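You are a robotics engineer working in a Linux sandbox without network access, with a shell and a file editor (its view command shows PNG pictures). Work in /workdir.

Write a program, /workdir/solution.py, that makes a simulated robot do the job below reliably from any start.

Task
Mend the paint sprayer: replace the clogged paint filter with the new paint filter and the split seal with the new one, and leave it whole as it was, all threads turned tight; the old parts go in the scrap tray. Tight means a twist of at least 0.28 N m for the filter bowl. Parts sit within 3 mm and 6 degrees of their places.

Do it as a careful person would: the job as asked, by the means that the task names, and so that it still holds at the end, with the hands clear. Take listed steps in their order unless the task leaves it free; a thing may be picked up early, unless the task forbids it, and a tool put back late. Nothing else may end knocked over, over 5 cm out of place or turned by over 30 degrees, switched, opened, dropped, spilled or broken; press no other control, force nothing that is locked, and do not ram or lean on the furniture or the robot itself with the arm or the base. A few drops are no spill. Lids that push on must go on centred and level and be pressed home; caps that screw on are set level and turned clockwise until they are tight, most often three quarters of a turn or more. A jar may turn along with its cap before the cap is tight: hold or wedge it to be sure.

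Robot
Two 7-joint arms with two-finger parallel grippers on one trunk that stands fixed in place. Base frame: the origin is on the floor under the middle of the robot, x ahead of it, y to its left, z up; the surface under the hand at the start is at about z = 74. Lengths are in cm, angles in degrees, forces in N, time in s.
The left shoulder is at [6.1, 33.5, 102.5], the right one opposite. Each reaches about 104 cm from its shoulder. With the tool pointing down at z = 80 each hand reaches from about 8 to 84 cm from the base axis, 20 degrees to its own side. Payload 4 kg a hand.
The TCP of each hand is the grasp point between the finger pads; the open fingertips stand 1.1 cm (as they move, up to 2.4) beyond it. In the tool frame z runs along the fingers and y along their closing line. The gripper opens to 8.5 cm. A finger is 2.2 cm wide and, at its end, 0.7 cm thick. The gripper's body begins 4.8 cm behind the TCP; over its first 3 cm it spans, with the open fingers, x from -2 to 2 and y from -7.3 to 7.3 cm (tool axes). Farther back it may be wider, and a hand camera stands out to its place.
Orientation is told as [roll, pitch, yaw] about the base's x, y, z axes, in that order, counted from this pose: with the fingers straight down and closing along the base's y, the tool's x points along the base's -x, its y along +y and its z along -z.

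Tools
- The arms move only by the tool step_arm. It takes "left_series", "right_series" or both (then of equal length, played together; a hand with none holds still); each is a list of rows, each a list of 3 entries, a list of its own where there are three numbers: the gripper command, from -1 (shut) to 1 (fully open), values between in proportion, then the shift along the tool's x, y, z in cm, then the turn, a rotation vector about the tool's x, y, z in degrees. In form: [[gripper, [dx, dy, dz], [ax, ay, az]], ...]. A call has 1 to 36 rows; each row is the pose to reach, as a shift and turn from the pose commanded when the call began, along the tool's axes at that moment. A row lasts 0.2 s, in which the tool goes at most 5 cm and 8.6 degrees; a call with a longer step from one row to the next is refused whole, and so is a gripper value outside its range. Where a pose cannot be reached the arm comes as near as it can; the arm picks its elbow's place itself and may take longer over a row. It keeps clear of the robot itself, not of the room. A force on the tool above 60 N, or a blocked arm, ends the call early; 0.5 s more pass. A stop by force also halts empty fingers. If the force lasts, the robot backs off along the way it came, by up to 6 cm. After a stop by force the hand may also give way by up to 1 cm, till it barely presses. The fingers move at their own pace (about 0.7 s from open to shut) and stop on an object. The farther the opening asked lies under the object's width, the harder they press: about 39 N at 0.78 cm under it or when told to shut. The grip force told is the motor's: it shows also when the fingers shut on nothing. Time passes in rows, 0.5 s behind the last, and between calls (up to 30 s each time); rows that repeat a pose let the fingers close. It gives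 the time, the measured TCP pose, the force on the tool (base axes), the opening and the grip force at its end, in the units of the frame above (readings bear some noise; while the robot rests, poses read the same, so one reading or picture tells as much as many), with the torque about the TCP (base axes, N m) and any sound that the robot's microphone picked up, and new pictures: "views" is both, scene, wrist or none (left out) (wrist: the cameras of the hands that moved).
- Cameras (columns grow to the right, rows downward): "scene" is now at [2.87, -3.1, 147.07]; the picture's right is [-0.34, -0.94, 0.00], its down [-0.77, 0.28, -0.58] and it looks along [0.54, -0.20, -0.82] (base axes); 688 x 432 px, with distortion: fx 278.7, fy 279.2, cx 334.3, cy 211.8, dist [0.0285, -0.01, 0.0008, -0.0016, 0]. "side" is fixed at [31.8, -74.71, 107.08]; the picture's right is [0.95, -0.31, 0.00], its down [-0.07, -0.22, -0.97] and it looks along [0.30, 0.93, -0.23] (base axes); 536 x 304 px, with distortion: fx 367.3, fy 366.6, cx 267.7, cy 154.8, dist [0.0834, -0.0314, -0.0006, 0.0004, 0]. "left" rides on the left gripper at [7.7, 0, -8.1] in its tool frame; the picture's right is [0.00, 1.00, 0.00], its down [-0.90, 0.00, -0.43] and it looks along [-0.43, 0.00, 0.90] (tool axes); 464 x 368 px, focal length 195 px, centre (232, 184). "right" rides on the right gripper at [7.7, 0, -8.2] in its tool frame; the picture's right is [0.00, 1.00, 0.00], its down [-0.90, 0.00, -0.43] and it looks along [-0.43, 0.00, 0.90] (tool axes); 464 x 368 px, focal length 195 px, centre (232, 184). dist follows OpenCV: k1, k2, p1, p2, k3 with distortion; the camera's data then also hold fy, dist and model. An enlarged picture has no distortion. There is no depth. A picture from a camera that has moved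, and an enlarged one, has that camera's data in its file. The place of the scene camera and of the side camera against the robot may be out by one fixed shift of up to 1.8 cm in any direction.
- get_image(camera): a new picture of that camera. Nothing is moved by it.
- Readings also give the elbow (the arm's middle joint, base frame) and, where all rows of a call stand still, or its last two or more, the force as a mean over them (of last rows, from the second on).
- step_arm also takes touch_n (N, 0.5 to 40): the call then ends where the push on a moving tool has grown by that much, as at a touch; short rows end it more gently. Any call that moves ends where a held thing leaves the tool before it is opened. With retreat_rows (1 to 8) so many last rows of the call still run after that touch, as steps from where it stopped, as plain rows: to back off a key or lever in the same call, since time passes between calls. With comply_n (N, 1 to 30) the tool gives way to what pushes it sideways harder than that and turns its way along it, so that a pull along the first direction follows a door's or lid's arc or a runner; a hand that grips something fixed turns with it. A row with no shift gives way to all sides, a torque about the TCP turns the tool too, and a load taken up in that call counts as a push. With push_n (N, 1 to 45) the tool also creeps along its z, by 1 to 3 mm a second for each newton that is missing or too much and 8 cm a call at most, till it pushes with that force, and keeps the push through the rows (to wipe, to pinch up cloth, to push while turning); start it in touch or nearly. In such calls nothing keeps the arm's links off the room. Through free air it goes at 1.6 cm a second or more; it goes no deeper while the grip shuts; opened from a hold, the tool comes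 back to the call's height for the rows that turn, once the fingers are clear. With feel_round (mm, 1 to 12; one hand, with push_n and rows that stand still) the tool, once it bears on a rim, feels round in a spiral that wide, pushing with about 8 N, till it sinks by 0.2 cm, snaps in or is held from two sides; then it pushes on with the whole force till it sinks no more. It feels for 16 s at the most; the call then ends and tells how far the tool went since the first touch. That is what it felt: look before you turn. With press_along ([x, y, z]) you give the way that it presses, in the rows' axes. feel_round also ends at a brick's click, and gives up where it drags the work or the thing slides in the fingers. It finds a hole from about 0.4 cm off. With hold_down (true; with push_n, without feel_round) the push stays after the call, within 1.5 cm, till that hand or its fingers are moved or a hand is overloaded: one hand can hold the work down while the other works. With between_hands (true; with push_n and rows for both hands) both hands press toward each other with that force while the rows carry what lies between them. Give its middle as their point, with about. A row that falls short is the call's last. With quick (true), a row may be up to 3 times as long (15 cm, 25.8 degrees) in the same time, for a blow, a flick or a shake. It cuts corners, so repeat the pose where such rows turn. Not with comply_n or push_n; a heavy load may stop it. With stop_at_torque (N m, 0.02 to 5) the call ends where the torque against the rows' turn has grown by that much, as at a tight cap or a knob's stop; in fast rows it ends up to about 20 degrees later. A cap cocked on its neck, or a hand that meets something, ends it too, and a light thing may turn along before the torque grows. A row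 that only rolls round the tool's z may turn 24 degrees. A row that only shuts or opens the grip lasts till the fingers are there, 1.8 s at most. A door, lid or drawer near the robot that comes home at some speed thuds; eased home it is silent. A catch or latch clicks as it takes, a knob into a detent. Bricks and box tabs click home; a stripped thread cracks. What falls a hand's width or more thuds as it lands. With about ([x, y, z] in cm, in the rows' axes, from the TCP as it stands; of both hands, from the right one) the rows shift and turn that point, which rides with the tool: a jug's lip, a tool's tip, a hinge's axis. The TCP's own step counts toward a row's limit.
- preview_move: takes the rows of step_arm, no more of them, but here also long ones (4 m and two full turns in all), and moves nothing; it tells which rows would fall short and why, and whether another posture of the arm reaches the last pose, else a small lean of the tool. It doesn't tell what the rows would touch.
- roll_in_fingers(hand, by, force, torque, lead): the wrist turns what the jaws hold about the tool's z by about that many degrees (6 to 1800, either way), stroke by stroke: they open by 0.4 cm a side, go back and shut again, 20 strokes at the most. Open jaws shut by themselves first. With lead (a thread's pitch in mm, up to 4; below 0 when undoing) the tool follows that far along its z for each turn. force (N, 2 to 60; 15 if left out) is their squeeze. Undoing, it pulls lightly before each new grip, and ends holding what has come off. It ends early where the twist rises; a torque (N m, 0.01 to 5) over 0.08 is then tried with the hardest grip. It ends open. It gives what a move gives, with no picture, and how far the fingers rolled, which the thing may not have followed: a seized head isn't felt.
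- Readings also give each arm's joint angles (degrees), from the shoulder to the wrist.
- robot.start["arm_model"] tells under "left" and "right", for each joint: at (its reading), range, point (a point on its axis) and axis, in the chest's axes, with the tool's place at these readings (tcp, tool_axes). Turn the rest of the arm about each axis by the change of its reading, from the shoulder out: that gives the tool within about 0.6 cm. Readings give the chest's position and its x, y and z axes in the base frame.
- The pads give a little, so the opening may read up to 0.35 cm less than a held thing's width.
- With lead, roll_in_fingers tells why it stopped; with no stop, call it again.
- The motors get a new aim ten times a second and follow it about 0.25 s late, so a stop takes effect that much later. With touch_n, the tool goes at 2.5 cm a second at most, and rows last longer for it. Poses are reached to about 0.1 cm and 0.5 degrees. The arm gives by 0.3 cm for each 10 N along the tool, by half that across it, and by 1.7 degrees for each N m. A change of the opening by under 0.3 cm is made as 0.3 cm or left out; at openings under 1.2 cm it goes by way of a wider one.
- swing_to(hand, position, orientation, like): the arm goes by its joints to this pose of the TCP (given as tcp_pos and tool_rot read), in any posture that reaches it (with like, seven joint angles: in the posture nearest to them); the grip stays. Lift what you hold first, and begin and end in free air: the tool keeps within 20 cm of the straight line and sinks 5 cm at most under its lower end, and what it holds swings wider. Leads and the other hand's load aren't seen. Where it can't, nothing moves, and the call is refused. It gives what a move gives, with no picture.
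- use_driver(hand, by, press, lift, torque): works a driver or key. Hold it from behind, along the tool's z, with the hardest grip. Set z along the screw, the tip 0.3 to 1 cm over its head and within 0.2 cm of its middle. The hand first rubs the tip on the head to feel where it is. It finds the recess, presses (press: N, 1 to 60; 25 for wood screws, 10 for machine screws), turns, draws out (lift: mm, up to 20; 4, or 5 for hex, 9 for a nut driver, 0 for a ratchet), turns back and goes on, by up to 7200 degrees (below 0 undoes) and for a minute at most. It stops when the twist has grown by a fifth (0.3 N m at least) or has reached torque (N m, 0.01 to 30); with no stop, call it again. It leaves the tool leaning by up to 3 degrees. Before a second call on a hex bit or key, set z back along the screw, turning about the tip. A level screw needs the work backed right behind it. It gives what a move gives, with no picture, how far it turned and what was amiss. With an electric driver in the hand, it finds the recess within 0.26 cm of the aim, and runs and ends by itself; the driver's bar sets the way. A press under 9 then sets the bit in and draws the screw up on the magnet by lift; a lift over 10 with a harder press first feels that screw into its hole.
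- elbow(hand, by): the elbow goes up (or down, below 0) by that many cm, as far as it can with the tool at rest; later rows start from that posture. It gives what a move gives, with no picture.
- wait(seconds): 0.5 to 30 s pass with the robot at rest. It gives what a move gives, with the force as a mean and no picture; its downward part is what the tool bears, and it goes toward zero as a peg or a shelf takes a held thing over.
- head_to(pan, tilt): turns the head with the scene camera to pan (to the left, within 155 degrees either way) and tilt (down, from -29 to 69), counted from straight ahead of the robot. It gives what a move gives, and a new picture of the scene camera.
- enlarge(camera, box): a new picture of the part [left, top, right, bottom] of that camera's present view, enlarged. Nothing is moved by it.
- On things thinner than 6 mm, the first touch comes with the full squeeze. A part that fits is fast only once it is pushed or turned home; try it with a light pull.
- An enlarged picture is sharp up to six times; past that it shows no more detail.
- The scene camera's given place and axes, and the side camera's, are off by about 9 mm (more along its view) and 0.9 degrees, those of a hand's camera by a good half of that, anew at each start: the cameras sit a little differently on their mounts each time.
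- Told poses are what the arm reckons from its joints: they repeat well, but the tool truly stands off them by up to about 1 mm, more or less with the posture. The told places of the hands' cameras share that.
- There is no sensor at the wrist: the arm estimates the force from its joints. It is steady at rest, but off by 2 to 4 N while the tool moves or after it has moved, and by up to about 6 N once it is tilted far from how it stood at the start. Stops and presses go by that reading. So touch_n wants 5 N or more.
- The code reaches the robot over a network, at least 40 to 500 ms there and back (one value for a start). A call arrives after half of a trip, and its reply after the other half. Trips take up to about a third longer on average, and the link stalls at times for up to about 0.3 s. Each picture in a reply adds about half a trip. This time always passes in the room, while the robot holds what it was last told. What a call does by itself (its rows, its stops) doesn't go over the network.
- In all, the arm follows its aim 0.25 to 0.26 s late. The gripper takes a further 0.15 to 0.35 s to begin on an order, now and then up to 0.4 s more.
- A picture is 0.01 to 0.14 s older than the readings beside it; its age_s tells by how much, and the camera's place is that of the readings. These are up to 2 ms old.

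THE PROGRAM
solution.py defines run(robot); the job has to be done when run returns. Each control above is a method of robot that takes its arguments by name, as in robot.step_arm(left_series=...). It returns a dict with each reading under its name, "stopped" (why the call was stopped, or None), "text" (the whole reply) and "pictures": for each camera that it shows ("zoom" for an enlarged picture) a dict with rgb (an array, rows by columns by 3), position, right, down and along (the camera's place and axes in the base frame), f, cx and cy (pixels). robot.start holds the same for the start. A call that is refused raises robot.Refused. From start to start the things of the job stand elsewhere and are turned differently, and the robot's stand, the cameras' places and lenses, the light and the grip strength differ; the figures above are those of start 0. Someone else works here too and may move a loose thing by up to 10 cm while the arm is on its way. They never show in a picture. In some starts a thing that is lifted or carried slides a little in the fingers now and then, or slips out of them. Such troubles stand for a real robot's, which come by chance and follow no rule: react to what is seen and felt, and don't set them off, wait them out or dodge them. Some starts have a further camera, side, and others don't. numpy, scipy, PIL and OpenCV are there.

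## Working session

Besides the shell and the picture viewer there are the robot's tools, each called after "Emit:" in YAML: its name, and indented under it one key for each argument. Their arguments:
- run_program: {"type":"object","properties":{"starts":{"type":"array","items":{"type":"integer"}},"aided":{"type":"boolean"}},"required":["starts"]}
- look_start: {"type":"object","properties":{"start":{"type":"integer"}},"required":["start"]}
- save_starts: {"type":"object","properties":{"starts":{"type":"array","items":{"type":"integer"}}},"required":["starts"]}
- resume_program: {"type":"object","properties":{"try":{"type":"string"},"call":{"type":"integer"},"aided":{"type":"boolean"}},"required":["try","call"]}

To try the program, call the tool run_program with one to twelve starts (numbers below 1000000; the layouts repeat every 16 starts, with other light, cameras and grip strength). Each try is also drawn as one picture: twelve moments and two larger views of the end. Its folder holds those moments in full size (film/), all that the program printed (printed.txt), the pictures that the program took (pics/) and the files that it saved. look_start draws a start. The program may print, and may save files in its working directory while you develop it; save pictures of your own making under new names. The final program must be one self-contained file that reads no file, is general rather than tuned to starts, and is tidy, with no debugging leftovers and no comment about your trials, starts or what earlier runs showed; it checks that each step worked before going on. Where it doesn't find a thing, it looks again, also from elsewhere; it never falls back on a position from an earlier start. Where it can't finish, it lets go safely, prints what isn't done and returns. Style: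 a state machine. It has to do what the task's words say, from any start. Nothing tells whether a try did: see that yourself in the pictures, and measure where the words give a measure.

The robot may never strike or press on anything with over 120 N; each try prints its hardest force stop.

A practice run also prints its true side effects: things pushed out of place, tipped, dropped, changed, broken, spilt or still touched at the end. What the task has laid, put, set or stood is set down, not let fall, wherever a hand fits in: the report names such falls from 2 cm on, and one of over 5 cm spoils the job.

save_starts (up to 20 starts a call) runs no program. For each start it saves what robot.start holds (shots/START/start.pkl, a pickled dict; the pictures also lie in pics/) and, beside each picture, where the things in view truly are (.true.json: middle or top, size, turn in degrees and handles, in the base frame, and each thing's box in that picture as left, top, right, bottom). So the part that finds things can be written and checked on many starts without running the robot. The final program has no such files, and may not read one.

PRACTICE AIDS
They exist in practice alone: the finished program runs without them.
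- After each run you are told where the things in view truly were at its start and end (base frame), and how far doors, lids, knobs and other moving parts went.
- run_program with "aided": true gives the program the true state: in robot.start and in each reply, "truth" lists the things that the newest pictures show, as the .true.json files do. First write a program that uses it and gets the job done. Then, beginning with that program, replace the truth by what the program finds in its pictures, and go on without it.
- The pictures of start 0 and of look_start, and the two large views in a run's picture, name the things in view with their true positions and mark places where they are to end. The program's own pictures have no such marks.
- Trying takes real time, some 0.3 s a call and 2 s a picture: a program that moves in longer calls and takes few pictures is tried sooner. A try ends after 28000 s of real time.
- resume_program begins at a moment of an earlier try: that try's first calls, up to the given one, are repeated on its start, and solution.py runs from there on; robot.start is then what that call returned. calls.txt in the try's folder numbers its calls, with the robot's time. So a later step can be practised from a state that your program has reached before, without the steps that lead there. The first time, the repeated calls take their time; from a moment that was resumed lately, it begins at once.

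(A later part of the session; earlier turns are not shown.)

View /tmp/m.png

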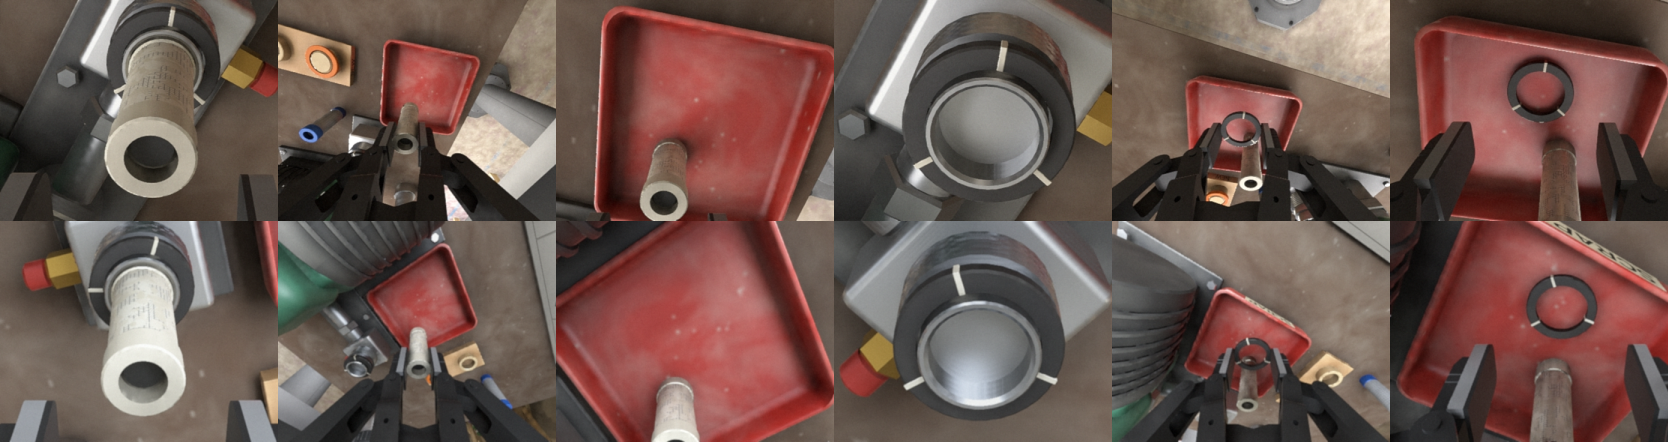

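```bash
cd /workdir; ls; wc -l src/*.py; cat build.sh; cat src/00_header.py src/10_geometry.py src/20_vision.py
```

```text
base.py
build.sh
collect.py
dev_job.py
dev_log.py
dev_util.py
devlib.py
exp.py
meas1.py
meas2.py
meas3.py
meas4.py
meas5.py
meas6.py
mont.py
pics
runs
shots
solution.py
src
start0
t1.py
t10.py
t2.py
t3.py
t4.py
t5.py
t6.py
t7.py
t8.py
t9.py
   82 src/00_header.py
  151 src/10_geometry.py
  252 src/20_vision.py
  199 src/30_arm.py
  246 src/40_bench.py
   67 src/50_find.py
  192 src/52_find2.py
  181 src/60_work.py
  272 src/70_job.py
 1642 total
#!/bin/bash
cd /workdir; cat src/*.py dev_log.py dev_job.py "$@" > solution.py; python -m pyflakes solution.py 2>/dev/null | head; python -c "import ast;ast.parse(open('solution.py').read())"; date
"""Mends the paint sprayer: a new filter and a new seal go under the filter bowl.

The job is a state machine (class Job). Things are found by their colour and measured by
fitting their outlines to the pictures of the hand cameras, whose mounts are calibrated first.
Grips and routes are chosen against a model of the bench. Lengths are in cm, angles in degrees.
"""
import functools
import itertools

import cv2
import numpy as np
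from scipy.optimize import least_squares
from scipy.spatial.transform import Rotation

UP = np.array([0.0, 0.0, 1.0])
FINGERS_DOWN = np.diag([-1.0, 1.0, -1.0])
BENCH_Z = 74.0
TALLEST = 17.5                  # over the bench, nothing of the job stands higher
UNKNOWN_HEIGHT = 28.0           # beside the job's things, others may stand this high
MOUNT_SPREAD = np.array([0.5, 0.5, 0.8, 0.6, 0.6, 0.6])

# The sprayer, from the foot of its neck: x toward the motor's end, y toward the gearbox.
SPRAYER_BOXES = {
    "plate": ((-4.0, -3.7, 0.0), (4.0, 18.7, 0.8)),
    "motor plate": ((4.0, 7.4, 0.0), (19.2, 18.7, 0.8)),
    "manifold": ((-2.6, -2.6, 0.8), (2.6, 2.6, 4.6)),
    "outlet": ((-6.0, -0.9, 1.7), (-2.6, 0.9, 3.5)),
    "pipe": ((-1.3, 2.6, 0.8), (1.3, 10.5, 4.0)),
    "pump": ((-2.4, 10.5, 0.8), (2.4, 15.5, 7.0)),
    "gearbox": ((-3.0, 8.5, 6.7), (6.2, 18.0, 12.3)),
    "pedestal": ((3.0, 8.6, 0.8), (6.3, 17.5, 7.0)),
    "motor": ((6.2, 8.4, 0.8), (17.9, 17.7, 12.4)),
}
GEARBOX_ROUNDING = 1.3
NECK_STEPS = ((2.1, 4.6, 6.2), (1.8, 6.2, 6.8), (1.45, 6.8, 7.7))     # radius, foot, top
NECK_TOP_RIMS = ((1.44, 7.66), (1.31, 7.68), (1.23, 7.54))            # radius, height
NECK_SIDE_RIMS = ((2.03, 6.17), (1.79, 6.76), (1.45, 6.8))
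NECK_SEAT = 6.8                 # the seal and the filter stand at this height
NECK_TOP = 7.7
BOWL_HOME = 5.2                 # the height of the tight bowl's lower edge
THREAD_LENGTH = 0.8
THREAD_PITCH_MM = 2
TIGHT_TORQUE = 0.5              # N m

# The block on whose peg the new seal waits, from the peg's foot: x toward its empty socket.
BLOCK_BOX = ((-3.0, -3.0, 0.0), (10.0, 3.0, 1.2))
PEG_RADIUS, PEG_SHOULDER = 1.75, 2.4
SOCKET_AT, SOCKET_RADIUS, SOCKET_TOP = 6.75, 1.7, 2.5

TRAY_HALF, TRAY_WALL, TRAY_HEIGHT, TRAY_FLOOR = 6.5, 0.5, 3.0, 0.4

FILTER_RADIUS, FILTER_LENGTH, FILTER_CAP, FILTER_BEVEL = 1.2, 7.2, 1.1, 0.05
MESH_RADIUS, FILTER_BORE = 1.1, 0.67
SEAL_RADIUS, SEAL_THICKNESS, SEAL_OUTLINE = 2.06, 0.48, 0.4
BOWL_LENGTH, CAP_RADIUS, CAP_FACE, CAP_HEIGHT = 10.8, 2.49, 2.2, 1.8
BARREL_RADIUS, COLLAR_RADIUS, COLLAR_HEIGHT = 2.25, 2.7, 2.2

FULL_OPENING = 8.5
PAD_HALF_WIDTH = 1.1
FINGER_ROOM = 1.6               # the fingers open this much wider than a part
HOVER = 4.5                     # from this far above its place a part is looked at
BOWL_RISE = 9.5                 # lifted by this much, the bowl is clear of the filter
FIT_NUDGES = ((0, 0), (0, 0), (1, 0), (-1, 0), (0, 1), (0, -1), (2, 0), (-2, 0), (1, 1), (-1, -1), (1, -1), (-1, 1))

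# The ways to grip each kind of part: (cost, slant, distance from the fingertips).
BOWL_GRIPS = [(0, 0, 1.4)]
SEAL_GRIPS = [(0.6, 0, 0.47), (0.3, 10, 0.45), (0, 20, 0.4), (1.5, -10, 0.45), (3, -20, 0.4), (9, 0, 0.12)]
NEW_FILTER_GRIPS = [(0, 0, 1.2), (0.3, 12, 1.2), (0.8, -15, 1.2), (2, -30, 1.2), (4, -45, 1.0), (5, -45, 0.35)]
OLD_FILTER_GRIPS = [(0, 45, 0.35), (0.5, -45, 0.35), (0, 0, 1.2), (0.5, 20, 1.2), (0.5, -20, 1.2), (1, 0, 0.9)]

HUES = {                        # from, to (degrees), least saturation, least brightness
    "red": (335, 370, 0.33, 35),
    "green": (105, 180, 0.13, 25),
    "blue": (203, 245, 0.40, 30),
}
LEAST_STEP = {"orange": 0.015, "red": 0.015, "green": 0.008, "blue": 0.015, "colour": 0.04}


class Setback(Exception):
    """A step did not work out; it may be tried again."""


# ---------------------------------------------------------------- geometry

def unit(v):
    v = np.asarray(v, float)
    return v / np.maximum(np.linalg.norm(v, axis=-1, keepdims=True), 1e-12)


def turn(vector_deg):
    return Rotation.from_rotvec(np.asarray(vector_deg, float), degrees=True).as_matrix()


def turn_of(matrix):
    return Rotation.from_matrix(matrix).as_rotvec(degrees=True)


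def angle_between(a, b):
    return float(np.degrees(np.arccos(np.clip(np.dot(unit(a), unit(b)), -1, 1))))


def least_turn(a, b):
    """The smallest rotation that takes direction a to direction b."""
    return turn(unit(np.cross(a, b)) * angle_between(a, b))


def frame_about(axis):
    """A rotation whose z is the given axis."""
    axis = unit(axis)
    if axis[2] < -0.99:
        return least_turn(-UP, axis) @ FINGERS_DOWN
    return least_turn(UP, axis)


def flat_distance(a, b):
    return float(np.hypot(a[0] - b[0], a[1] - b[1]))


def at_height(point, z):
    return np.array([point[0], point[1], z], float)


class Pose:
    """A place and an orientation."""

    def __init__(self, p, R):
        self.p, self.R = np.array(p, float), np.array(R, float)

    def to_world(self, points):
        return np.asarray(points, float) @ self.R.T + self.p

    def to_local(self, points):
        return (np.asarray(points, float) - self.p) @ self.R

    def shifted(self, by):
        return Pose(self.p + by, self.R)

    def toward(self, other, share):
        return Pose(self.p + share * (other.p - self.p),
                    self.R @ turn(share * turn_of(self.R.T @ other.R)))

    def carrying(self, other):
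        """The pose that other, given in this frame, has outside it."""
        return Pose(self.to_world(other.p), self.R @ other.R)

    def inverse(self):
        return Pose(-self.p @ self.R, self.R.T)


def level_pose(place, heading):
    return Pose(place, turn(UP * heading))


def heading_of(direction):
    return float(np.degrees(np.arctan2(direction[1], direction[0])))


def wrapped(angle):
    return (angle + 180.0) % 360.0 - 180.0


class Box:
    def __init__(self, name, pose, low, high):
        low, high = np.array(low, float), np.array(high, float)
        self.name, self.half = name, (high - low) / 2
        self.pose = Pose(pose.to_world((low + high) / 2), pose.R)

    def distance(self, points):
        over = np.abs(self.pose.to_local(points)) - self.half
        return np.linalg.norm(np.maximum(over, 0), axis=-1) + np.minimum(over.max(-1), 0)

    def top(self):
        return self.pose.p[2] + np.abs(self.pose.R[2]) @ self.half

    def surface(self, spacing):
        ticks = [np.linspace(-h, h, int(np.ceil(2 * h / spacing)) + 1) for h in self.half]
        grid = np.array(list(itertools.product(*ticks)))
        return self.pose.to_world(grid[np.isclose(np.abs(grid), self.half).any(1)])


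class Cylinder:
    def __init__(self, name, centre, axis, radius, length):
        self.name, self.centre, self.axis = name, np.array(centre, float), unit(axis)
        self.radius, self.length = radius, length

    def distance(self, points):
        offset = points - self.centre
        along = offset @ self.axis
        wide = np.sqrt(np.maximum(np.sum(offset * offset, -1) - along ** 2, 0)) - self.radius
        long = np.abs(along) - self.length / 2
        return np.hypot(np.maximum(wide, 0), np.maximum(long, 0)) + np.minimum(np.maximum(wide, long), 0)

    def top(self):
        rise = min(abs(self.axis[2]), 1.0)
        return self.centre[2] + rise * self.length / 2 + np.sqrt(1 - rise ** 2) * self.radius

    def end(self, sign):
        return self.centre + sign * self.axis * self.length / 2

    def carried(self, pose):
        """The cylinder, given in the pose's frame, as it stands outside it."""
        return Cylinder(self.name, pose.to_world(self.centre), pose.R @ self.axis, self.radius, self.length)

    def surface(self, spacing):
        levels = np.linspace(-0.5, 0.5, int(np.ceil(self.length / spacing)) + 1) * self.length
        count = max(8, int(2 * np.pi * self.radius / spacing))
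        return np.concatenate([rim(self.centre + h * self.axis, self.axis, self.radius, count)[0] for h in levels])


def rim(centre, axis, radius, count=72):
    """Points of a circle, and their outward directions."""
    angles = np.linspace(0, 2 * np.pi, count, endpoint=False)
    out = np.column_stack([np.cos(angles), np.sin(angles), np.zeros(count)]) @ frame_about(axis).T
    return centre + radius * out, out


def in_sight(eye, points, solids, spare=0.35):
    """Which points the eye sees past the solids; the last bit of each ray is spared."""
    rays = points - eye
    lengths = np.linalg.norm(rays, axis=-1, keepdims=True)
    gone = np.full_like(lengths, 2.6)
    clear = np.ones(lengths.shape, bool)
    for _ in range(70 if solids else 0):
        live = (clear & (gone < lengths - spare))[..., 0]
        if not live.any():
            break
        here = eye + rays[live] / lengths[live] * gone[live]
        room = np.min([solid.distance(here) for solid in solids], axis=0)[:, None]
        clear[live] = room > 0
        gone[live] += np.maximum(room, 0.2)
    return clear[..., 0]


# ---------------------------------------------------------------- pictures

class View:
    """A picture and its camera; mount is the camera's measured offset from its told pose."""

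    def __init__(self, picture, mount=None):
        self.rgb = picture["rgb"]
        self.blockers = []
        self.told = Pose(picture["position"], Rotation.from_matrix(
            np.column_stack([picture["right"], picture["down"], picture["along"]])).as_matrix())
        self.focal = np.array([picture["f"], picture.get("fy", picture["f"])], float)
        self.centre = np.array([picture["cx"], picture["cy"]], float) - 0.5
        self.dist = picture.get("dist")
        self.layers = {}
        self.remount(np.zeros(6) if mount is None else mount)

    def remount(self, mount):
        self.pose = Pose(self.told.to_world(mount[:3]), self.told.R @ turn(mount[3:]))

    def project(self, points):
        local = self.pose.to_local(points)
        xy = local[..., :2] / np.maximum(local[..., 2:], 0.5)
        if self.dist is not None:
            k1, k2, p1, p2, k3 = self.dist
            x, y = xy[..., 0], xy[..., 1]
            r2 = np.minimum(x * x + y * y, 3.0)
            gain = 1 + r2 * (k1 + r2 * (k2 + r2 * k3))
            xy = np.stack([x * gain + 2 * p1 * x * y + p2 * (r2 + 2 * x * x),
                           y * gain + 2 * p2 * x * y + p1 * (r2 + 2 * y * y)], -1)
        return xy * self.focal + self.centre

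    def ray(self, pixels):
        xy = (np.asarray(pixels, float) - self.centre) / self.focal
        if self.dist is not None:
            xy = cv2.undistortPoints(xy.reshape(-1, 1, 2), np.eye(3),
                                     np.asarray(self.dist, float)).reshape(xy.shape)
        return unit(np.concatenate([xy, np.ones_like(xy[..., :1])], -1)) @ self.pose.R.T

    def on_level(self, pixels, z):
        ray = self.ray(pixels)
        return self.pose.p + ray * (z - self.pose.p[2]) / np.minimum(ray[..., 2:], -0.02)

    def inside(self, pixels, border=1.0):
        height, width = self.rgb.shape[:2]
        return ((pixels >= border) & (pixels <= np.array([width, height]) - 1 - border)).all(-1)

    def scale_at(self, point):
        """Pixels to a centimetre."""
        return self.focal[0] / max(self.pose.to_local(point)[2], 1.0)

    def sees(self, points):
        return self.inside(self.project(points)) & in_sight(self.pose.p, points, self.blockers)

    def patches(self, hue):
        return blobs(self.hue_mask(hue))

    def hue_mask(self, name):
        low, high, saturation, brightness = HUES[name]
        if "hsv" not in self.layers:
            self.layers["hsv"] = cv2.cvtColor(cv2.GaussianBlur(self.rgb.astype(np.float32), (0, 0), 1.0),
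                                              cv2.COLOR_RGB2HSV)
        h, s, v = cv2.split(self.layers["hsv"])
        return ((h - low) % 360 <= high - low) & (s >= saturation) & (v >= brightness)

    def layer(self, name):
        """How much each pixel has of a hue, or its logarithmic colour."""
        if name not in self.layers:
            rgb = cv2.GaussianBlur(self.rgb.astype(np.float32), (0, 0), 0.8)
            r, g, b = cv2.split(rgb)
            total = r + g + b + 30
            self.layers[name] = {
                "orange": lambda: (r - b) / total,
                "red": lambda: (r - np.maximum(g, b)) / total,
                "green": lambda: (g - r) / total,
                "blue": lambda: (b - r) / total,
                "colour": lambda: np.log(rgb + 20),
            }[name]()
        return self.layers[name]


def sample(image, pixels):
    pixels = np.asarray(pixels, np.float32)
    flat = pixels.reshape(len(pixels), -1, 2)
    values = cv2.remap(image, flat[..., 0], flat[..., 1], cv2.INTER_LINEAR, borderMode=cv2.BORDER_REPLICATE)
    return values.reshape(pixels.shape[:-1] + image.shape[2:])


def circle_edge(centre, axis, radius, count=72):
    """An edge is (points, tangents, directions out of the thing, which points show)."""
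    points, out = rim(centre, axis, radius, count)
    return points, np.cross(axis, out), out, np.ones(count, bool)


def cylinder_edge(eye, centre, axis, radius, length, count=72, side_count=6):
    """The outline of a cylinder as the eye sees it."""
    parts = []
    for end in (1, -1):
        points, tangents, out, _ = circle_edge(centre + end * axis * length / 2, axis, radius, count)
        sight = unit(eye - points)
        face, wall = end * sight @ axis, np.sum(sight * out, 1)
        parts.append((points, tangents, out + end * axis, (face * wall < 0) & (np.abs(wall) > 0.03)))
    across = (eye - centre) - axis * np.dot(eye - centre, axis)
    near = min(radius / max(np.linalg.norm(across), 1e-6), 1.0)
    steps = np.linspace(-0.4, 0.4, side_count)[:, None] * length * axis
    for side in (1, -1):
        out = near * unit(across) + side * np.sqrt(1 - near ** 2) * np.cross(axis, unit(across))
        parts.append((centre + radius * out + steps, np.tile(axis, (side_count, 1)),
                      np.tile(out, (side_count, 1)), np.full(side_count, near < 0.8)))
    return join_edges(parts)


def box_edge(eye, box, rounding=0.1):
    """The outline of a box with rounded edges as the eye sees it."""
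    eye, core, parts = box.pose.to_local(eye), box.half - rounding, []
    for k, pair in itertools.product(range(3), itertools.product((1, -1), repeat=2)):
        along, signs = np.eye(3)[k], np.insert(pair, k, 0)
        across = eye * (1 - along) - core * signs
        near = min(rounding / np.linalg.norm(across), 1.0)
        aside = np.cross(along, unit(across))
        out = near * unit(across) + np.sqrt(1 - near ** 2) * aside * np.sign(aside @ signs)
        count = int(3 * core[k])
        points = core * signs + rounding * out + np.linspace(-0.8, 0.8, count)[:, None] * core[k] * along
        parts.append((box.pose.to_world(points), np.tile(box.pose.R[:, k], (count, 1)),
                      np.tile(box.pose.R @ out, (count, 1)), np.full(count, (out * signs).min() > -0.02)))
    return join_edges(parts)


def join_edges(parts):
    return tuple(np.concatenate(column) for column in zip(*parts))


def edge_in_view(view, edge):
    """Pixels of an edge, their outward normals, and which of them can be seen."""
    points, tangents, out, shown = edge
    pixels = view.project(points)
    along = unit(view.project(points + 0.01 * tangents) - pixels)
    normals = np.column_stack([along[:, 1], -along[:, 0]])
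    flip = np.sum(normals * (view.project(points + 0.01 * out) - pixels), 1) < 0
    normals[flip] *= -1
    return pixels, normals, shown & view.inside(pixels, 3)


def nearest_steps(view, layer, pixels, normals, reach):
    """Along each normal, the offset to the best step in the layer, and that step's height.

    In a hue layer only steps that fall outward count."""
    reach = int(np.ceil(reach)) + 2
    offsets = np.arange(-reach - 1, reach + 2)
    along = np.column_stack([-normals[:, 1], normals[:, 0]])
    line = pixels[:, None] + offsets[None, :, None] * normals[:, None]
    profile = sum(sample(view.layer(layer), line + k * along[:, None]) for k in (-2, -1, 0, 1, 2)) / 5
    slope = profile[:, :-2] - profile[:, 2:]
    slope = np.linalg.norm(slope, axis=2) / np.sqrt(3) if slope.ndim == 3 else np.maximum(slope, 0)
    offsets = offsets[1:-1]
    peak = (slope[:, 1:-1] >= slope[:, :-2]) & (slope[:, 1:-1] > slope[:, 2:])
    merit = np.sqrt(slope[:, 1:-1]) * peak * np.exp(-0.7 * (offsets[1:-1] / reach) ** 2)
    rows, best = np.arange(len(pixels)), merit.argmax(1) + 1
    before, top, after = slope[rows, best - 1], slope[rows, best], slope[rows, best + 1]
    fine = 0.5 * (before - after) / np.minimum(before - 2 * top + after, -1e-9)
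    return offsets[best] + np.clip(fine, -1, 1), top * (merit.max(1) > 0)


def trace_edge(view, layer, edge, reach_cm):
    """The picture's steps near an edge: (indices, pixels, normals, number of points in sight)."""
    pixels, normals, shown = edge_in_view(view, edge)
    index = np.flatnonzero(shown)
    index = index[view.sees(edge[0][index])]
    if len(index) == 0:
        return index, pixels[index], normals[index], 0
    reach = max(reach_cm * view.scale_at(edge[0].mean(0)), 1.5)
    offset, height = nearest_steps(view, layer, pixels[index], normals[index], reach)
    keep = height > max(LEAST_STEP[layer], 0.2 * np.percentile(height, 75))
    found = pixels[index] + offset[:, None] * normals[index]
    return index[keep], found[keep], normals[index][keep], len(index)


def fit_edges(views, layer, model, guess, spread, reaches=(0.4, 0.2, 0.1, 0.05)):
    """Moves the numbers of model(numbers, view) -> edge till it lies on the pictures' steps.

    spread is how far each number may stray from its guess. Gives the numbers, and for each
    view the share of the edge that the picture bears out."""
    guess, spread = np.asarray(guess, float), np.asarray(spread, float)
    numbers = guess.copy()

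    def misses(x, traces):
        edges = [model(x, view) for view in views]
        return [np.sum((view.project(edge[0][index]) - found) * normals, 1)
                for view, edge, (index, found, normals, _) in zip(views, edges, traces)]

    for reach in reaches:
        traces = [trace_edge(view, layer, model(numbers, view), reach) for view in views]
        slack = [max(0.7, 0.25 * reach * view.scale_at(model(numbers, view)[0].mean(0))) for view in views]
        for _ in range(4):
            miss = misses(numbers, traces)
            weight = np.concatenate([1 / (1 + (m / s) ** 2) / s ** 2 for m, s in zip(miss, slack)]) / 4
            miss = np.concatenate(miss)
            slopes = np.column_stack([(np.concatenate(misses(numbers + step, traces)) - miss) / 1e-4
                                      for step in 1e-4 * np.eye(len(numbers))])
            numbers = numbers - np.linalg.solve(
                slopes.T @ (slopes * weight[:, None]) + np.diag(spread ** -2),
                slopes.T @ (miss * weight) + (numbers - guess) / spread ** 2)
    shares = [np.sum(np.abs(m) < 2.2 * s) / max(trace[3], 20)
              for m, s, trace in zip(misses(numbers, traces), slack, traces)]
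    return numbers, np.array(shares)


def match_edge(view, edge, shifts, blur_cm):
    """How well the picture's steps follow the edge when it is moved by each of the shifts."""
    points, tangents, out, shown = edge
    _, normals, _ = edge_in_view(view, (points + shifts.mean(0), tangents, out, shown))
    points, normals = points[shown], normals[shown]
    blur = max(blur_cm * view.scale_at(points[0] + shifts.mean(0)), 0.5)
    smooth = cv2.GaussianBlur(view.layer("colour"), (0, 0), blur)
    slopes = [cv2.Sobel(smooth, cv2.CV_32F, dx, 1 - dx) * (blur + 1) / 8 for dx in (1, 0)]
    scores = []
    for chunk in np.array_split(shifts, len(shifts) // 2000 + 1):
        pixels = view.project(chunk[:, None] + points)
        gx, gy = (sample(slope, pixels) for slope in slopes)
        nx, ny = normals[:, :1], normals[:, 1:]
        across, along = np.linalg.norm(gx * nx + gy * ny, axis=2), np.linalg.norm(gx * ny - gy * nx, axis=2)
        step = np.maximum(across - along, 0) * view.inside(pixels)
        scores.append(np.mean(step / (step + 0.1), axis=1))
    return np.concatenate(scores)


def level_grid(half, step):
    ticks = np.arange(-half, half + step / 2, step)
    return np.array([(x, y, 0.0) for x in ticks for y in ticks])


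def blobs(mask, least=6):
    """The pixels of each patch of the mask, the largest first."""
    count, labels, stats, _ = cv2.connectedComponentsWithStats(mask.astype(np.uint8))
    order = sorted(range(1, count), key=lambda i: -stats[i, cv2.CC_STAT_AREA])[:25]
    return [np.argwhere(labels == i)[:, ::-1].astype(float) for i in order if stats[i, cv2.CC_STAT_AREA] >= least]


def footprint(view, pixels, z):
    """The rectangle that pixels cover on a level: middle, long side, short side, heading of the long side."""
    hull = cv2.convexHull(pixels.astype(np.float32))[:, 0]
    (x, y), (a, b), heading = cv2.minAreaRect(view.on_level(hull, z)[:, :2].astype(np.float32))
    return np.array([x, y, z]), max(a, b), min(a, b), heading + (90 if b > a else 0)


def painted(view, points):
    """The mask of the convex outline of some points."""
    mask = np.zeros(view.rgb.shape[:2], np.uint8)
    corners = np.clip(view.project(points), -4000, 4000)
    cv2.fillConvexPoly(mask, cv2.convexHull(np.round(corners * 8).astype(np.int32)), 1, shift=3)
    return mask > 0
```

```bash
cd /workdir; cat src/30_arm.py src/40_bench.py
```

```text
# ---------------------------------------------------------------- the arms

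def fingertip(opening):
    """How far the fingertips stand beyond the TCP."""
    swing = -0.094 + opening / 11.43
    return 5.715 * np.sqrt(1 - swing ** 2) - 3.24


def hand_boxes(pose, opening):
    """The hand and the wrist as boxes."""
    half, tip = opening / 2, fingertip(opening)
    spans = [((-2.0, -4.0, -8.0), (2.0, 4.0, -4.8)),
             ((-3.7, -3.7, -16.0), (3.7, 3.7, -7.8)),
             ((-4.4, -4.4, -35.0), (4.4, 4.4, -16.0)),
             ((-5.5, -2.0, -11.8), (-3.0, 2.0, -7.4)),
             ((3.5, -4.7, -16.5), (8.2, 4.7, -13.2)),
             ((3.5, -1.0, -12.5), (7.0, 1.0, -9.0)),
             ((6.2, -2.2, -10.8), (9.8, 2.2, -7.4))]
    fingers = [(PAD_HALF_WIDTH, half, half + 0.7, tip - 3.75, tip),
               (0.8, half + 0.7, half + 1.3, tip - 3.75, tip - 1.0),
               (1.6, half + 0.3, half + 2.3, tip - 5.0, tip - 3.4),
               (2.0, half * 0.5, half + 3.1, -4.8, tip - 4.6),
               (1.6, 3.0, 6.0 + 0.15 * opening, -9.5 + 0.3 * (FULL_OPENING - opening), -4.2)]
    for x, inner, outer, back, front in fingers:
        spans += [((-x, inner, back), (x, outer, front)), ((-x, -outer, back), (x, -inner, front))]
    return [Box("hand", pose, low, high) for low, high in spans]


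@functools.lru_cache(maxsize=None)
def hand_points(tenths):
    """Points over the hand in its own frame, at an opening given in mm."""
    boxes = hand_boxes(Pose(np.zeros(3), np.eye(3)), tenths / 10)
    return np.concatenate([box.surface(1.1 if box.half.max() < 2.1 else 2.2 if box.half.max() < 5 else 4.4)
                           for box in boxes])


def split_attitude(R):
    """A tool orientation as its lean from straight down (a level rotation vector) and its heading."""
    lean = least_turn(-UP, R[:, 2])
    return turn_of(lean), heading_of(-(lean.T @ R)[:, 0])


def attitude(lean, heading):
    return turn(lean) @ turn(UP * heading) @ FINGERS_DOWN


def straight(start, goal, step=3.5, degrees=7.5):
    """The poses of a straight move."""
    count = max(np.linalg.norm(goal.p - start.p) / step, np.linalg.norm(turn_of(start.R.T @ goal.R)) / degrees)
    count = max(int(np.ceil(count)), 1)
    return [start.toward(goal, i / count) for i in range(1, count + 1)]


class Arm:
    """One arm with its hand and camera."""

    def __init__(self, robot, side):
        self.robot, self.side = robot, side
        self.outward = 1.0 if side == "left" else -1.0
        start = robot.start
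        model = start["arm_model"][side]
        chest = Pose(start["chest position"], np.array(start["chest axes"]).T)
        joints = chest.to_world(model["point"])
        self.shoulder = joints[1]
        self.upper, self.fore = np.linalg.norm(joints[3] - joints[1]), np.linalg.norm(joints[5] - joints[3])
        self.wrist_length = np.linalg.norm(chest.to_world(model["tcp"]) - joints[5])
        self.grip = 1.0
        still = {side + "_series": [[self.grip, [0, 0, 0], [0, 0, 0]]]}
        self.lens = self.read(robot.step_arm(**still, views="wrist"))["pictures"][side]
        self.camera = self.pose.inverse().carrying(View(self.lens).told)
        self.mount = np.zeros(6)
        self.load = None
        self.rest = Pose([34.0, 40.0 * self.outward, 112.0], attitude(np.zeros(3), 45.0 * self.outward))

    def read(self, reply):
        self.pose = Pose(reply[self.side + "_tcp_pos"],
                         Rotation.from_euler("xyz", reply[self.side + "_tool_rot"], degrees=True).as_matrix()
                         @ FINGERS_DOWN)
        self.opening = reply[self.side + "_opening"]
        self.force = np.array(reply[self.side + "_contact_force"])
        self.torque = np.array(reply[self.side + "_wrist_torque"])
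        self.roll = self.outward * reply[self.side + "_joint angles"][6]
        return reply

    # -- what the arm can reach

    def posture(self, pose):
        """Spare length of the arm, bend of the wrist and roll of the hand at a pose."""
        tool_z = pose.R[:, 2]
        span = pose.p - self.wrist_length * tool_z - self.shoulder
        length, longest = np.linalg.norm(span), self.upper + self.fore
        along = span / length
        usable = min(length, longest - 0.01)
        foot = (self.upper ** 2 - self.fore ** 2 + usable ** 2) / (2 * usable)
        side = unit(np.cross(UP, along))
        bulge = unit(np.cross(along, side) + 0.18 * self.outward * side)
        forearm = unit(usable * along - foot * along - np.sqrt(max(self.upper ** 2 - foot ** 2, 0)) * bulge)
        hinge = np.cross(forearm, tool_z) @ pose.R
        return longest - length, angle_between(forearm, tool_z), wrapped(270 - heading_of(hinge))

    def strain(self, pose):
        """Nought for an easy pose, infinite for one that is out of reach."""
        spare, bend, roll = self.posture(pose)
        if spare < 1.2 or not 15 < bend < 111 or abs(roll) > 156:
            return np.inf
        return 0.2 * max(4.0 - spare, 0) ** 2 + 0.005 * max(bend - 98, 0) ** 2 + 0.001 * max(abs(roll) - 125, 0) ** 2

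    def drawn_in(self, pose, spare=2.0):
        """The pose, moved level toward the shoulder as far as its reach needs."""
        span = pose.p - self.wrist_length * pose.R[:, 2] - self.shoulder
        widest = np.sqrt(max((self.upper + self.fore - spare) ** 2 - span[2] ** 2, 1.0))
        level = at_height(span, 0)
        return pose.shifted(-unit(level) * max(np.linalg.norm(level) - widest, 0))

    def eye(self, pose):
        return pose.carrying(self.camera).to_world(self.mount[:3])

    # -- moving

    def follow(self, poses, hold=1, **options):
        """Plays the poses; gives the reason for an early stop, or None."""
        poses = list(poses)
        while poses:
            start, rows = self.pose, []
            for pose in poses[:36 - hold]:
                turned = turn_of(start.R.T @ pose.R)
                if rows and np.linalg.norm(turned) > 160:
                    break
                rows.append([self.grip, start.to_local(pose.p).tolist(), turned.tolist()])
            poses = poses[len(rows):]
            reply = self.read(self.robot.step_arm(**{self.side + "_series": rows + rows[-1:] * hold},
                                                  views="none", **options))
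            if reply["stopped"]:
                return reply["stopped"]
            if "out of reach" in reply["text"] and np.linalg.norm(start.to_world(rows[-1][1]) - self.pose.p) > 0.6:
                return "the way is out of reach"
        return None

    def go(self, poses, **options):
        stop = self.follow(poses, **options)
        if stop:
            raise Setback(f"the {self.side} hand was stopped: {stop}")

    def shift(self, by, step=2.5, **options):
        self.go(straight(self.pose, self.pose.shifted(by), step), **options)

    def settle(self, goal, within=0.02):
        """Trims the pose in free air till it reads as the goal."""
        for _ in range(4):
            if (np.linalg.norm(goal.p - self.pose.p) < within
                    and np.linalg.norm(turn_of(self.pose.R.T @ goal.R)) < 10 * within):
                return
            self.go(straight(self.pose, goal, 1.5))

    def feel(self, by, newtons=6.0, step=0.15):
        """Moves gently till a touch; tells whether there was one."""
        return self.follow(straight(self.pose, self.pose.shifted(by), step), touch_n=newtons) is not None

    def set_opening(self, width):
        self.grip = float(np.clip(width / FULL_OPENING * 2 - 1, -1, 1))
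        self.follow([self.pose], hold=2)

    def check_hold(self):
        """Makes sure that the load is still between the fingers."""
        if self.load is not None and not -0.6 < self.opening - 2 * self.load.radius < 0.4:
            name, self.load = self.load.name, None
            raise Setback(f"the {name} is not in the fingers")

    # -- looking

    def look(self, points=None):
        """A picture from the hand's camera, enlarged on the points if there are any."""
        if points is None:
            picture = self.robot.get_image(camera=self.side)["pictures"][self.side]
        else:
            whole = View(self.lens)
            whole.told = self.pose.carrying(self.camera)
            whole.remount(self.mount)
            picture = enlarged(self.robot, self.side, whole, points)
        view = View(picture, self.mount)
        view.tool = view.told.carrying(self.camera.inverse())
        view.hand = hand_boxes(view.tool, self.opening)
        view.blockers = list(view.hand)
        return view


def enlarged(robot, camera, whole, points):
    height, width = whole.rgb.shape[:2]
    pixels, size = whole.project(points), np.array([width, height])
    half = np.clip((pixels.max(0) - pixels.min(0)) / 2, size / 12, size / 2)
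    middle = np.clip((pixels.max(0) + pixels.min(0)) / 2, half, size - half)
    box = [int(v) for v in np.concatenate([middle - half, middle + half])]
    return robot.enlarge(camera=camera, box=box)["pictures"]["zoom"]


def ball(centre, radius):
    return centre + radius * np.vstack([np.eye(3), -np.eye(3)])


# ---------------------------------------------------------------- the bench

def filter_at(name, centre, axis=UP):
    return Cylinder(name, centre, axis, FILTER_RADIUS, FILTER_LENGTH)


def seal_at(name, centre, axis=UP):
    return Cylinder(name, centre, axis, SEAL_RADIUS, SEAL_THICKNESS)


def bowl_at(centre, axis=UP):
    return Cylinder("bowl", centre, axis, CAP_RADIUS, BOWL_LENGTH)


def post(name, foot, radius, low, high):
    return Cylinder(name, foot + UP * (low + high) / 2, UP, radius, high - low)


class Bench:
    """What is known of the things on the bench."""

    def __init__(self):
        self.sprayer = self.block = self.tray = None
        self.parts = {}
        self.ground = None

    def neck(self, height):
        return self.sprayer.p + UP * height

    def solids(self, without=()):
        solids = [Box("bench", level_pose(UP * BENCH_Z, 0), (-200, -200, -20), (200, 200, 0))]
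        if self.sprayer is not None:
            solids += [Box(name, self.sprayer, low, high) for name, (low, high) in SPRAYER_BOXES.items()]
            solids += [post("neck", self.sprayer.p, *step) for step in NECK_STEPS]
        if self.block is not None:
            solids += [Box("block", self.block, *BLOCK_BOX),
                       post("peg", self.block.p, PEG_RADIUS, 0, PEG_SHOULDER + SEAL_THICKNESS),
                       post("socket", self.block.to_world([SOCKET_AT, 0, 0]), SOCKET_RADIUS, 0, SOCKET_TOP)]
        if self.tray is not None:
            solids += [Box("tray", Pose(self.tray.p, self.tray.R @ turn(UP * side)),
                           (TRAY_HALF - TRAY_WALL, -TRAY_HALF, 0), (TRAY_HALF, TRAY_HALF, TRAY_HEIGHT))
                       for side in (0, 90, 180, 270)]
        return [solid for solid in solids + list(self.parts.values()) if solid.name not in without]

    def cruising_height(self):
        """A height that clears everything on the bench."""
        if self.sprayer is None:
            return BENCH_Z + TALLEST + 1.5
        return max(solid.top() for solid in self.solids()) + 2.5

    def claim(self, points):
        """Widens the ground that the job's things are known to cover, and the air before it."""
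        points = np.atleast_2d(points)[:, :2]
        points = np.concatenate([points, points - [14.0, 0.0]] + ([] if self.ground is None else [self.ground]))
        self.ground = cv2.convexHull(points.astype(np.float32), clockwise=False)[:, 0].astype(float)

    def outside(self, points):
        """How far points lie beyond that ground."""
        sides = unit(np.roll(self.ground, -1, 0) - self.ground)
        normals = np.column_stack([sides[:, 1], -sides[:, 0]])
        return (points[..., :2] @ normals.T - np.sum(self.ground * normals, 1)).max(-1)


# ---------------------------------------------------------------- planning

def body_of(opening, load=None):
    """Points over the hand and what it holds, in the tool's frame."""
    points = hand_points(int(round(opening * 10)))
    return points if load is None else np.concatenate([points, load.surface(1.0)])


def raised(pose, body, height):
    return pose.shifted(UP * max(height - pose.to_world(body)[:, 2].min(), 0))


def subdivided(corners):
    return [pose for start, goal in zip(corners, corners[1:]) for pose in straight(start, goal)]


def load_for(part, slant, bite):
    """The part in the tool's frame when it is gripped near its top, bite from the fingertips.

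    With a slant above nought the hand leans so that its camera is on the upper side."""
    axis = np.array([np.sin(np.radians(slant)), 0, -np.cos(np.radians(slant))])
    centre = UP * (fingertip(2 * part.radius) - bite) - axis * max(part.length / 2 - 1.3, 0)
    return Cylinder(part.name, centre, axis, part.radius, part.length)


def aligned(pose, load, target):
    """The nearest pose that has the load where the target is."""
    R = least_turn(pose.R @ load.axis, target.axis) @ pose.R
    return Pose(target.centre - R @ load.centre, R)


def holding_poses(load, target):
    """The poses all round the target's axis that have the load there, with the fingers pointing downward."""
    closing = unit([0, 1, 0] - load.axis * load.axis[1])
    in_tool = np.column_stack([np.cross(closing, load.axis), closing, load.axis])
    frame = turn(UP * heading_of(target.axis)) @ turn([0, angle_between(UP, target.axis), 0])
    turns = [frame @ turn(UP * spin) @ in_tool.T for spin in range(0, 360, 15 if target.axis[2] > 0.5 else 180)]
    return [Pose(target.centre - R @ load.centre, R) for R in turns if R[2, 2] < -0.5]


class Planner:
    """Weighs poses and routes against the bench."""

    def __init__(self, bench):
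        self.bench = bench

    def risk(self, poses, body, without=()):
        """Nought where the body stays well clear at all the poses, infinite where it touches."""
        points = np.concatenate([pose.to_world(body) for pose in poses])
        unknown = np.minimum(self.bench.outside(points), BENCH_Z + UNKNOWN_HEIGHT - points[:, 2]).max()
        risk = 0.1 * max(unknown - 3.0, 0) ** 2
        points = points[points[:, 2] < BENCH_Z + TALLEST + 2]
        for solid in self.bench.solids(without) if len(points) else ():
            room = solid.distance(points).min()
            if room < 0.05:
                return np.inf
            risk += max(2.0 - room, 0) ** 2 / (room + 0.1)
        return risk

    def climb(self, arm, pose, body):
        """The poses from this one up to the cruising height."""
        rise = raised(pose, body, self.bench.cruising_height()).p[2] - pose.p[2]
        return [pose] + [arm.drawn_in(pose.shifted(UP * h), min(2.0, arm.posture(pose)[0]))
                         for h in np.linspace(0, rise, int(np.ceil(rise / 2.8)) + 1)[1:]]

    def sweep(self, arm, start, goal, body=None):
        """Poses from start to goal, the hand rolling the way round that its wrist allows.

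        With a body, they keep it at the cruising height."""
        (lean0, heading0), (lean1, heading1) = split_attitude(start.R), split_attitude(goal.R)
        spare = min(2.0, arm.posture(start)[0], arm.posture(goal)[0])
        height, short, best = self.bench.cruising_height(), wrapped(heading1 - heading0), None
        for swing in (short, short - 360 * np.sign(short)):
            count = np.ceil(max(np.linalg.norm(goal.p - start.p) / 3.2,
                                np.hypot(swing, np.linalg.norm(lean1 - lean0)) / 6.5, 1))
            poses = [Pose(start.p + s * (goal.p - start.p), attitude(lean0 + s * (lean1 - lean0), heading0 + s * swing))
                     for s in np.linspace(0, 1, int(count) + 1)]
            poses[1:-1] = [arm.drawn_in(pose if body is None else raised(pose, body, height), spare)
                           for pose in poses[1:-1]]
            rolls = np.unwrap([arm.roll] + [arm.posture(pose)[2] for pose in poses], period=360)
            if best is None or abs(rolls[-1]) < best[0] - 90:
                best = abs(rolls[-1]), poses
        return best[1]

    def route(self, arm, goal):
        """Straight to a near goal if the way is free; else up, across and down."""
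        body = body_of(arm.opening, arm.load)
        if np.linalg.norm(goal.p - arm.pose.p) < 8:
            direct = self.sweep(arm, arm.pose, goal)
            if self.risk(direct, body) < self.risk([arm.pose, goal], body) + 0.3 < np.inf:
                return subdivided(direct)
        up, down = self.climb(arm, arm.pose, body), self.climb(arm, goal, body)[::-1]
        return subdivided(up[:-1] + self.sweep(arm, up[-1], down[0], body) + down[1:])

    def effort(self, arm, pose):
        """A small cost for the way to a pose."""
        return 0.01 * np.linalg.norm(pose.p - arm.pose.p) + 0.002 * abs(arm.posture(pose)[2] - arm.roll)

    def best_pose(self, arm, load, targets, rise, limit=np.inf):
        """The (cost, pose, target) that is best for taking or leaving the load at one of the (cost, target)s.

        The hand comes and goes straight down and up by rise."""
        width, best = 2 * load.radius, (limit, None, None)
        hand = np.concatenate([body_of(width)[::2], body_of(width + FINGER_ROOM)])
        laden = body_of(width, load)
        options = [(cost + arm.strain(pose) + arm.strain(pose.shifted(UP * rise)) + self.effort(arm, pose), pose, target)
                   for cost, target in targets for pose in holding_poses(load, target)]
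        for cost, pose, target in sorted(options, key=lambda option: option[0]):
            if cost >= best[0]:
                break
            cost += self.risk([pose, pose.shifted(UP * 2.0)], hand, [load.name])
            if cost < best[0]:
                climb = self.climb(arm, pose.shifted(UP * rise), laden)
                cost += 0.5 * self.risk(climb, hand[::2], [load.name])
                best = min(best, (cost, pose, target), key=lambda option: option[0])
        return best

    def best_grip(self, arms, parts, grips, targets, rises):
        """The (arm, load, pose, part) that is best for taking one of the parts to one of the targets, or None.

        grips are (cost, slant, bite); rises are for the taking and the leaving."""
        least, best = np.inf, None
        for (cost, slant, bite), arm in itertools.product(sorted(grips), arms):
            load = load_for(parts[0], slant, bite)
            taking, pose, part = self.best_pose(arm, load, [(cost, part) for part in parts], rises[0], least)
            if pose is not None:
                leaving, there, _ = self.best_pose(arm, load, targets, rises[1], least - taking)
                if there is not None:
                    least, best = taking + leaving, (arm, load, pose, part)
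        return best

    def viewpoints(self, arm, point, radius, eyes):
        """Each (cost, pose, eye's number) that puts the camera at one of the eyes with a free view round the point."""
        body, found = body_of(arm.opening, arm.load), []
        lowest = self.bench.cruising_height()
        leans = [np.zeros(3)] + [size * turn(UP * way)[0] for size in (14, 28) for way in range(0, 360, 60)]
        for lean, heading in itertools.product(leans, range(0, 360, 30)):
            R = attitude(lean, heading)
            hang = (body @ R[2]).min()
            for k, eye in enumerate(eyes):
                pose = Pose(eye - R @ arm.camera.to_world(arm.mount[:3]), R)
                x, y, z = (point - eye) @ R
                wide = np.degrees(radius / np.linalg.norm(point - eye))
                if (pose.p[2] + hang > lowest and -15 + wide < np.degrees(np.arctan2(-x, z)) < 30 - wide
                        and abs(np.degrees(np.arctan2(y, z))) < 42 - wide):
                    cost = arm.strain(pose)
                    if cost < np.inf:
                        found.append((cost + self.risk([pose], body[::3]), pose, k))
        return found

    def eyes_over(self, point, radius, slopes):
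        """Places for a camera, above a point and aside from it by these slopes."""
        height = max(self.bench.cruising_height() + 13.5 - point[2], 2.9 * radius)
        return [point + height * (UP + slope * turn(UP * way)[0])
                for slope in slopes for way in (range(0, 360, 60) if slope else (0,))]

    def calibration_poses(self, arm, point, count=6):
        """Views of a point that tell the most about the camera's mount, in the order of the wrist's roll."""
        options = self.viewpoints(arm, point, 3.0, self.eyes_over(point, 3.0, (0, 0.3, 0.6)))
        options = [(cost, pose) for cost, pose, _ in options if cost < 2.0]
        if len(options) < count:
            return []

        def swayed(seen):
            return np.hstack([-np.eye(3), np.radians(np.cross(np.eye(3), seen))])

        lessons = []
        for _, pose in options:
            camera = pose.carrying(arm.camera)
            x, y, z = seen = camera.to_local(point)
            lens = np.array([[1, 0, -x / z], [0, 1, -y / z], [0, 0, 0.25]]) / 0.04
            slopes = lens @ np.hstack([swayed(seen), camera.R.T])
            lessons.append(slopes.T @ slopes)
        wanted = np.vstack([swayed(arm.camera.to_local([0, 0, depth])) for depth in (0, 8, 20)])
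        known, chosen = np.diag(np.concatenate([MOUNT_SPREAD, [3.0, 3.0, 0.1]]) ** -2), []
        for _ in range(count):
            doubt = np.einsum("ij,njk,ik->n", wanted, np.linalg.inv(known + np.array(lessons))[:, :6, :6], wanted)
            best = int(np.argmin(np.log(doubt) + 0.03 * np.array([cost for cost, _ in options])))
            known = known + lessons.pop(best)
            chosen.append(options.pop(best)[1])
        return sorted(chosen, key=lambda pose: abs(arm.posture(pose)[2] - 180 * np.sign(arm.roll)))
```

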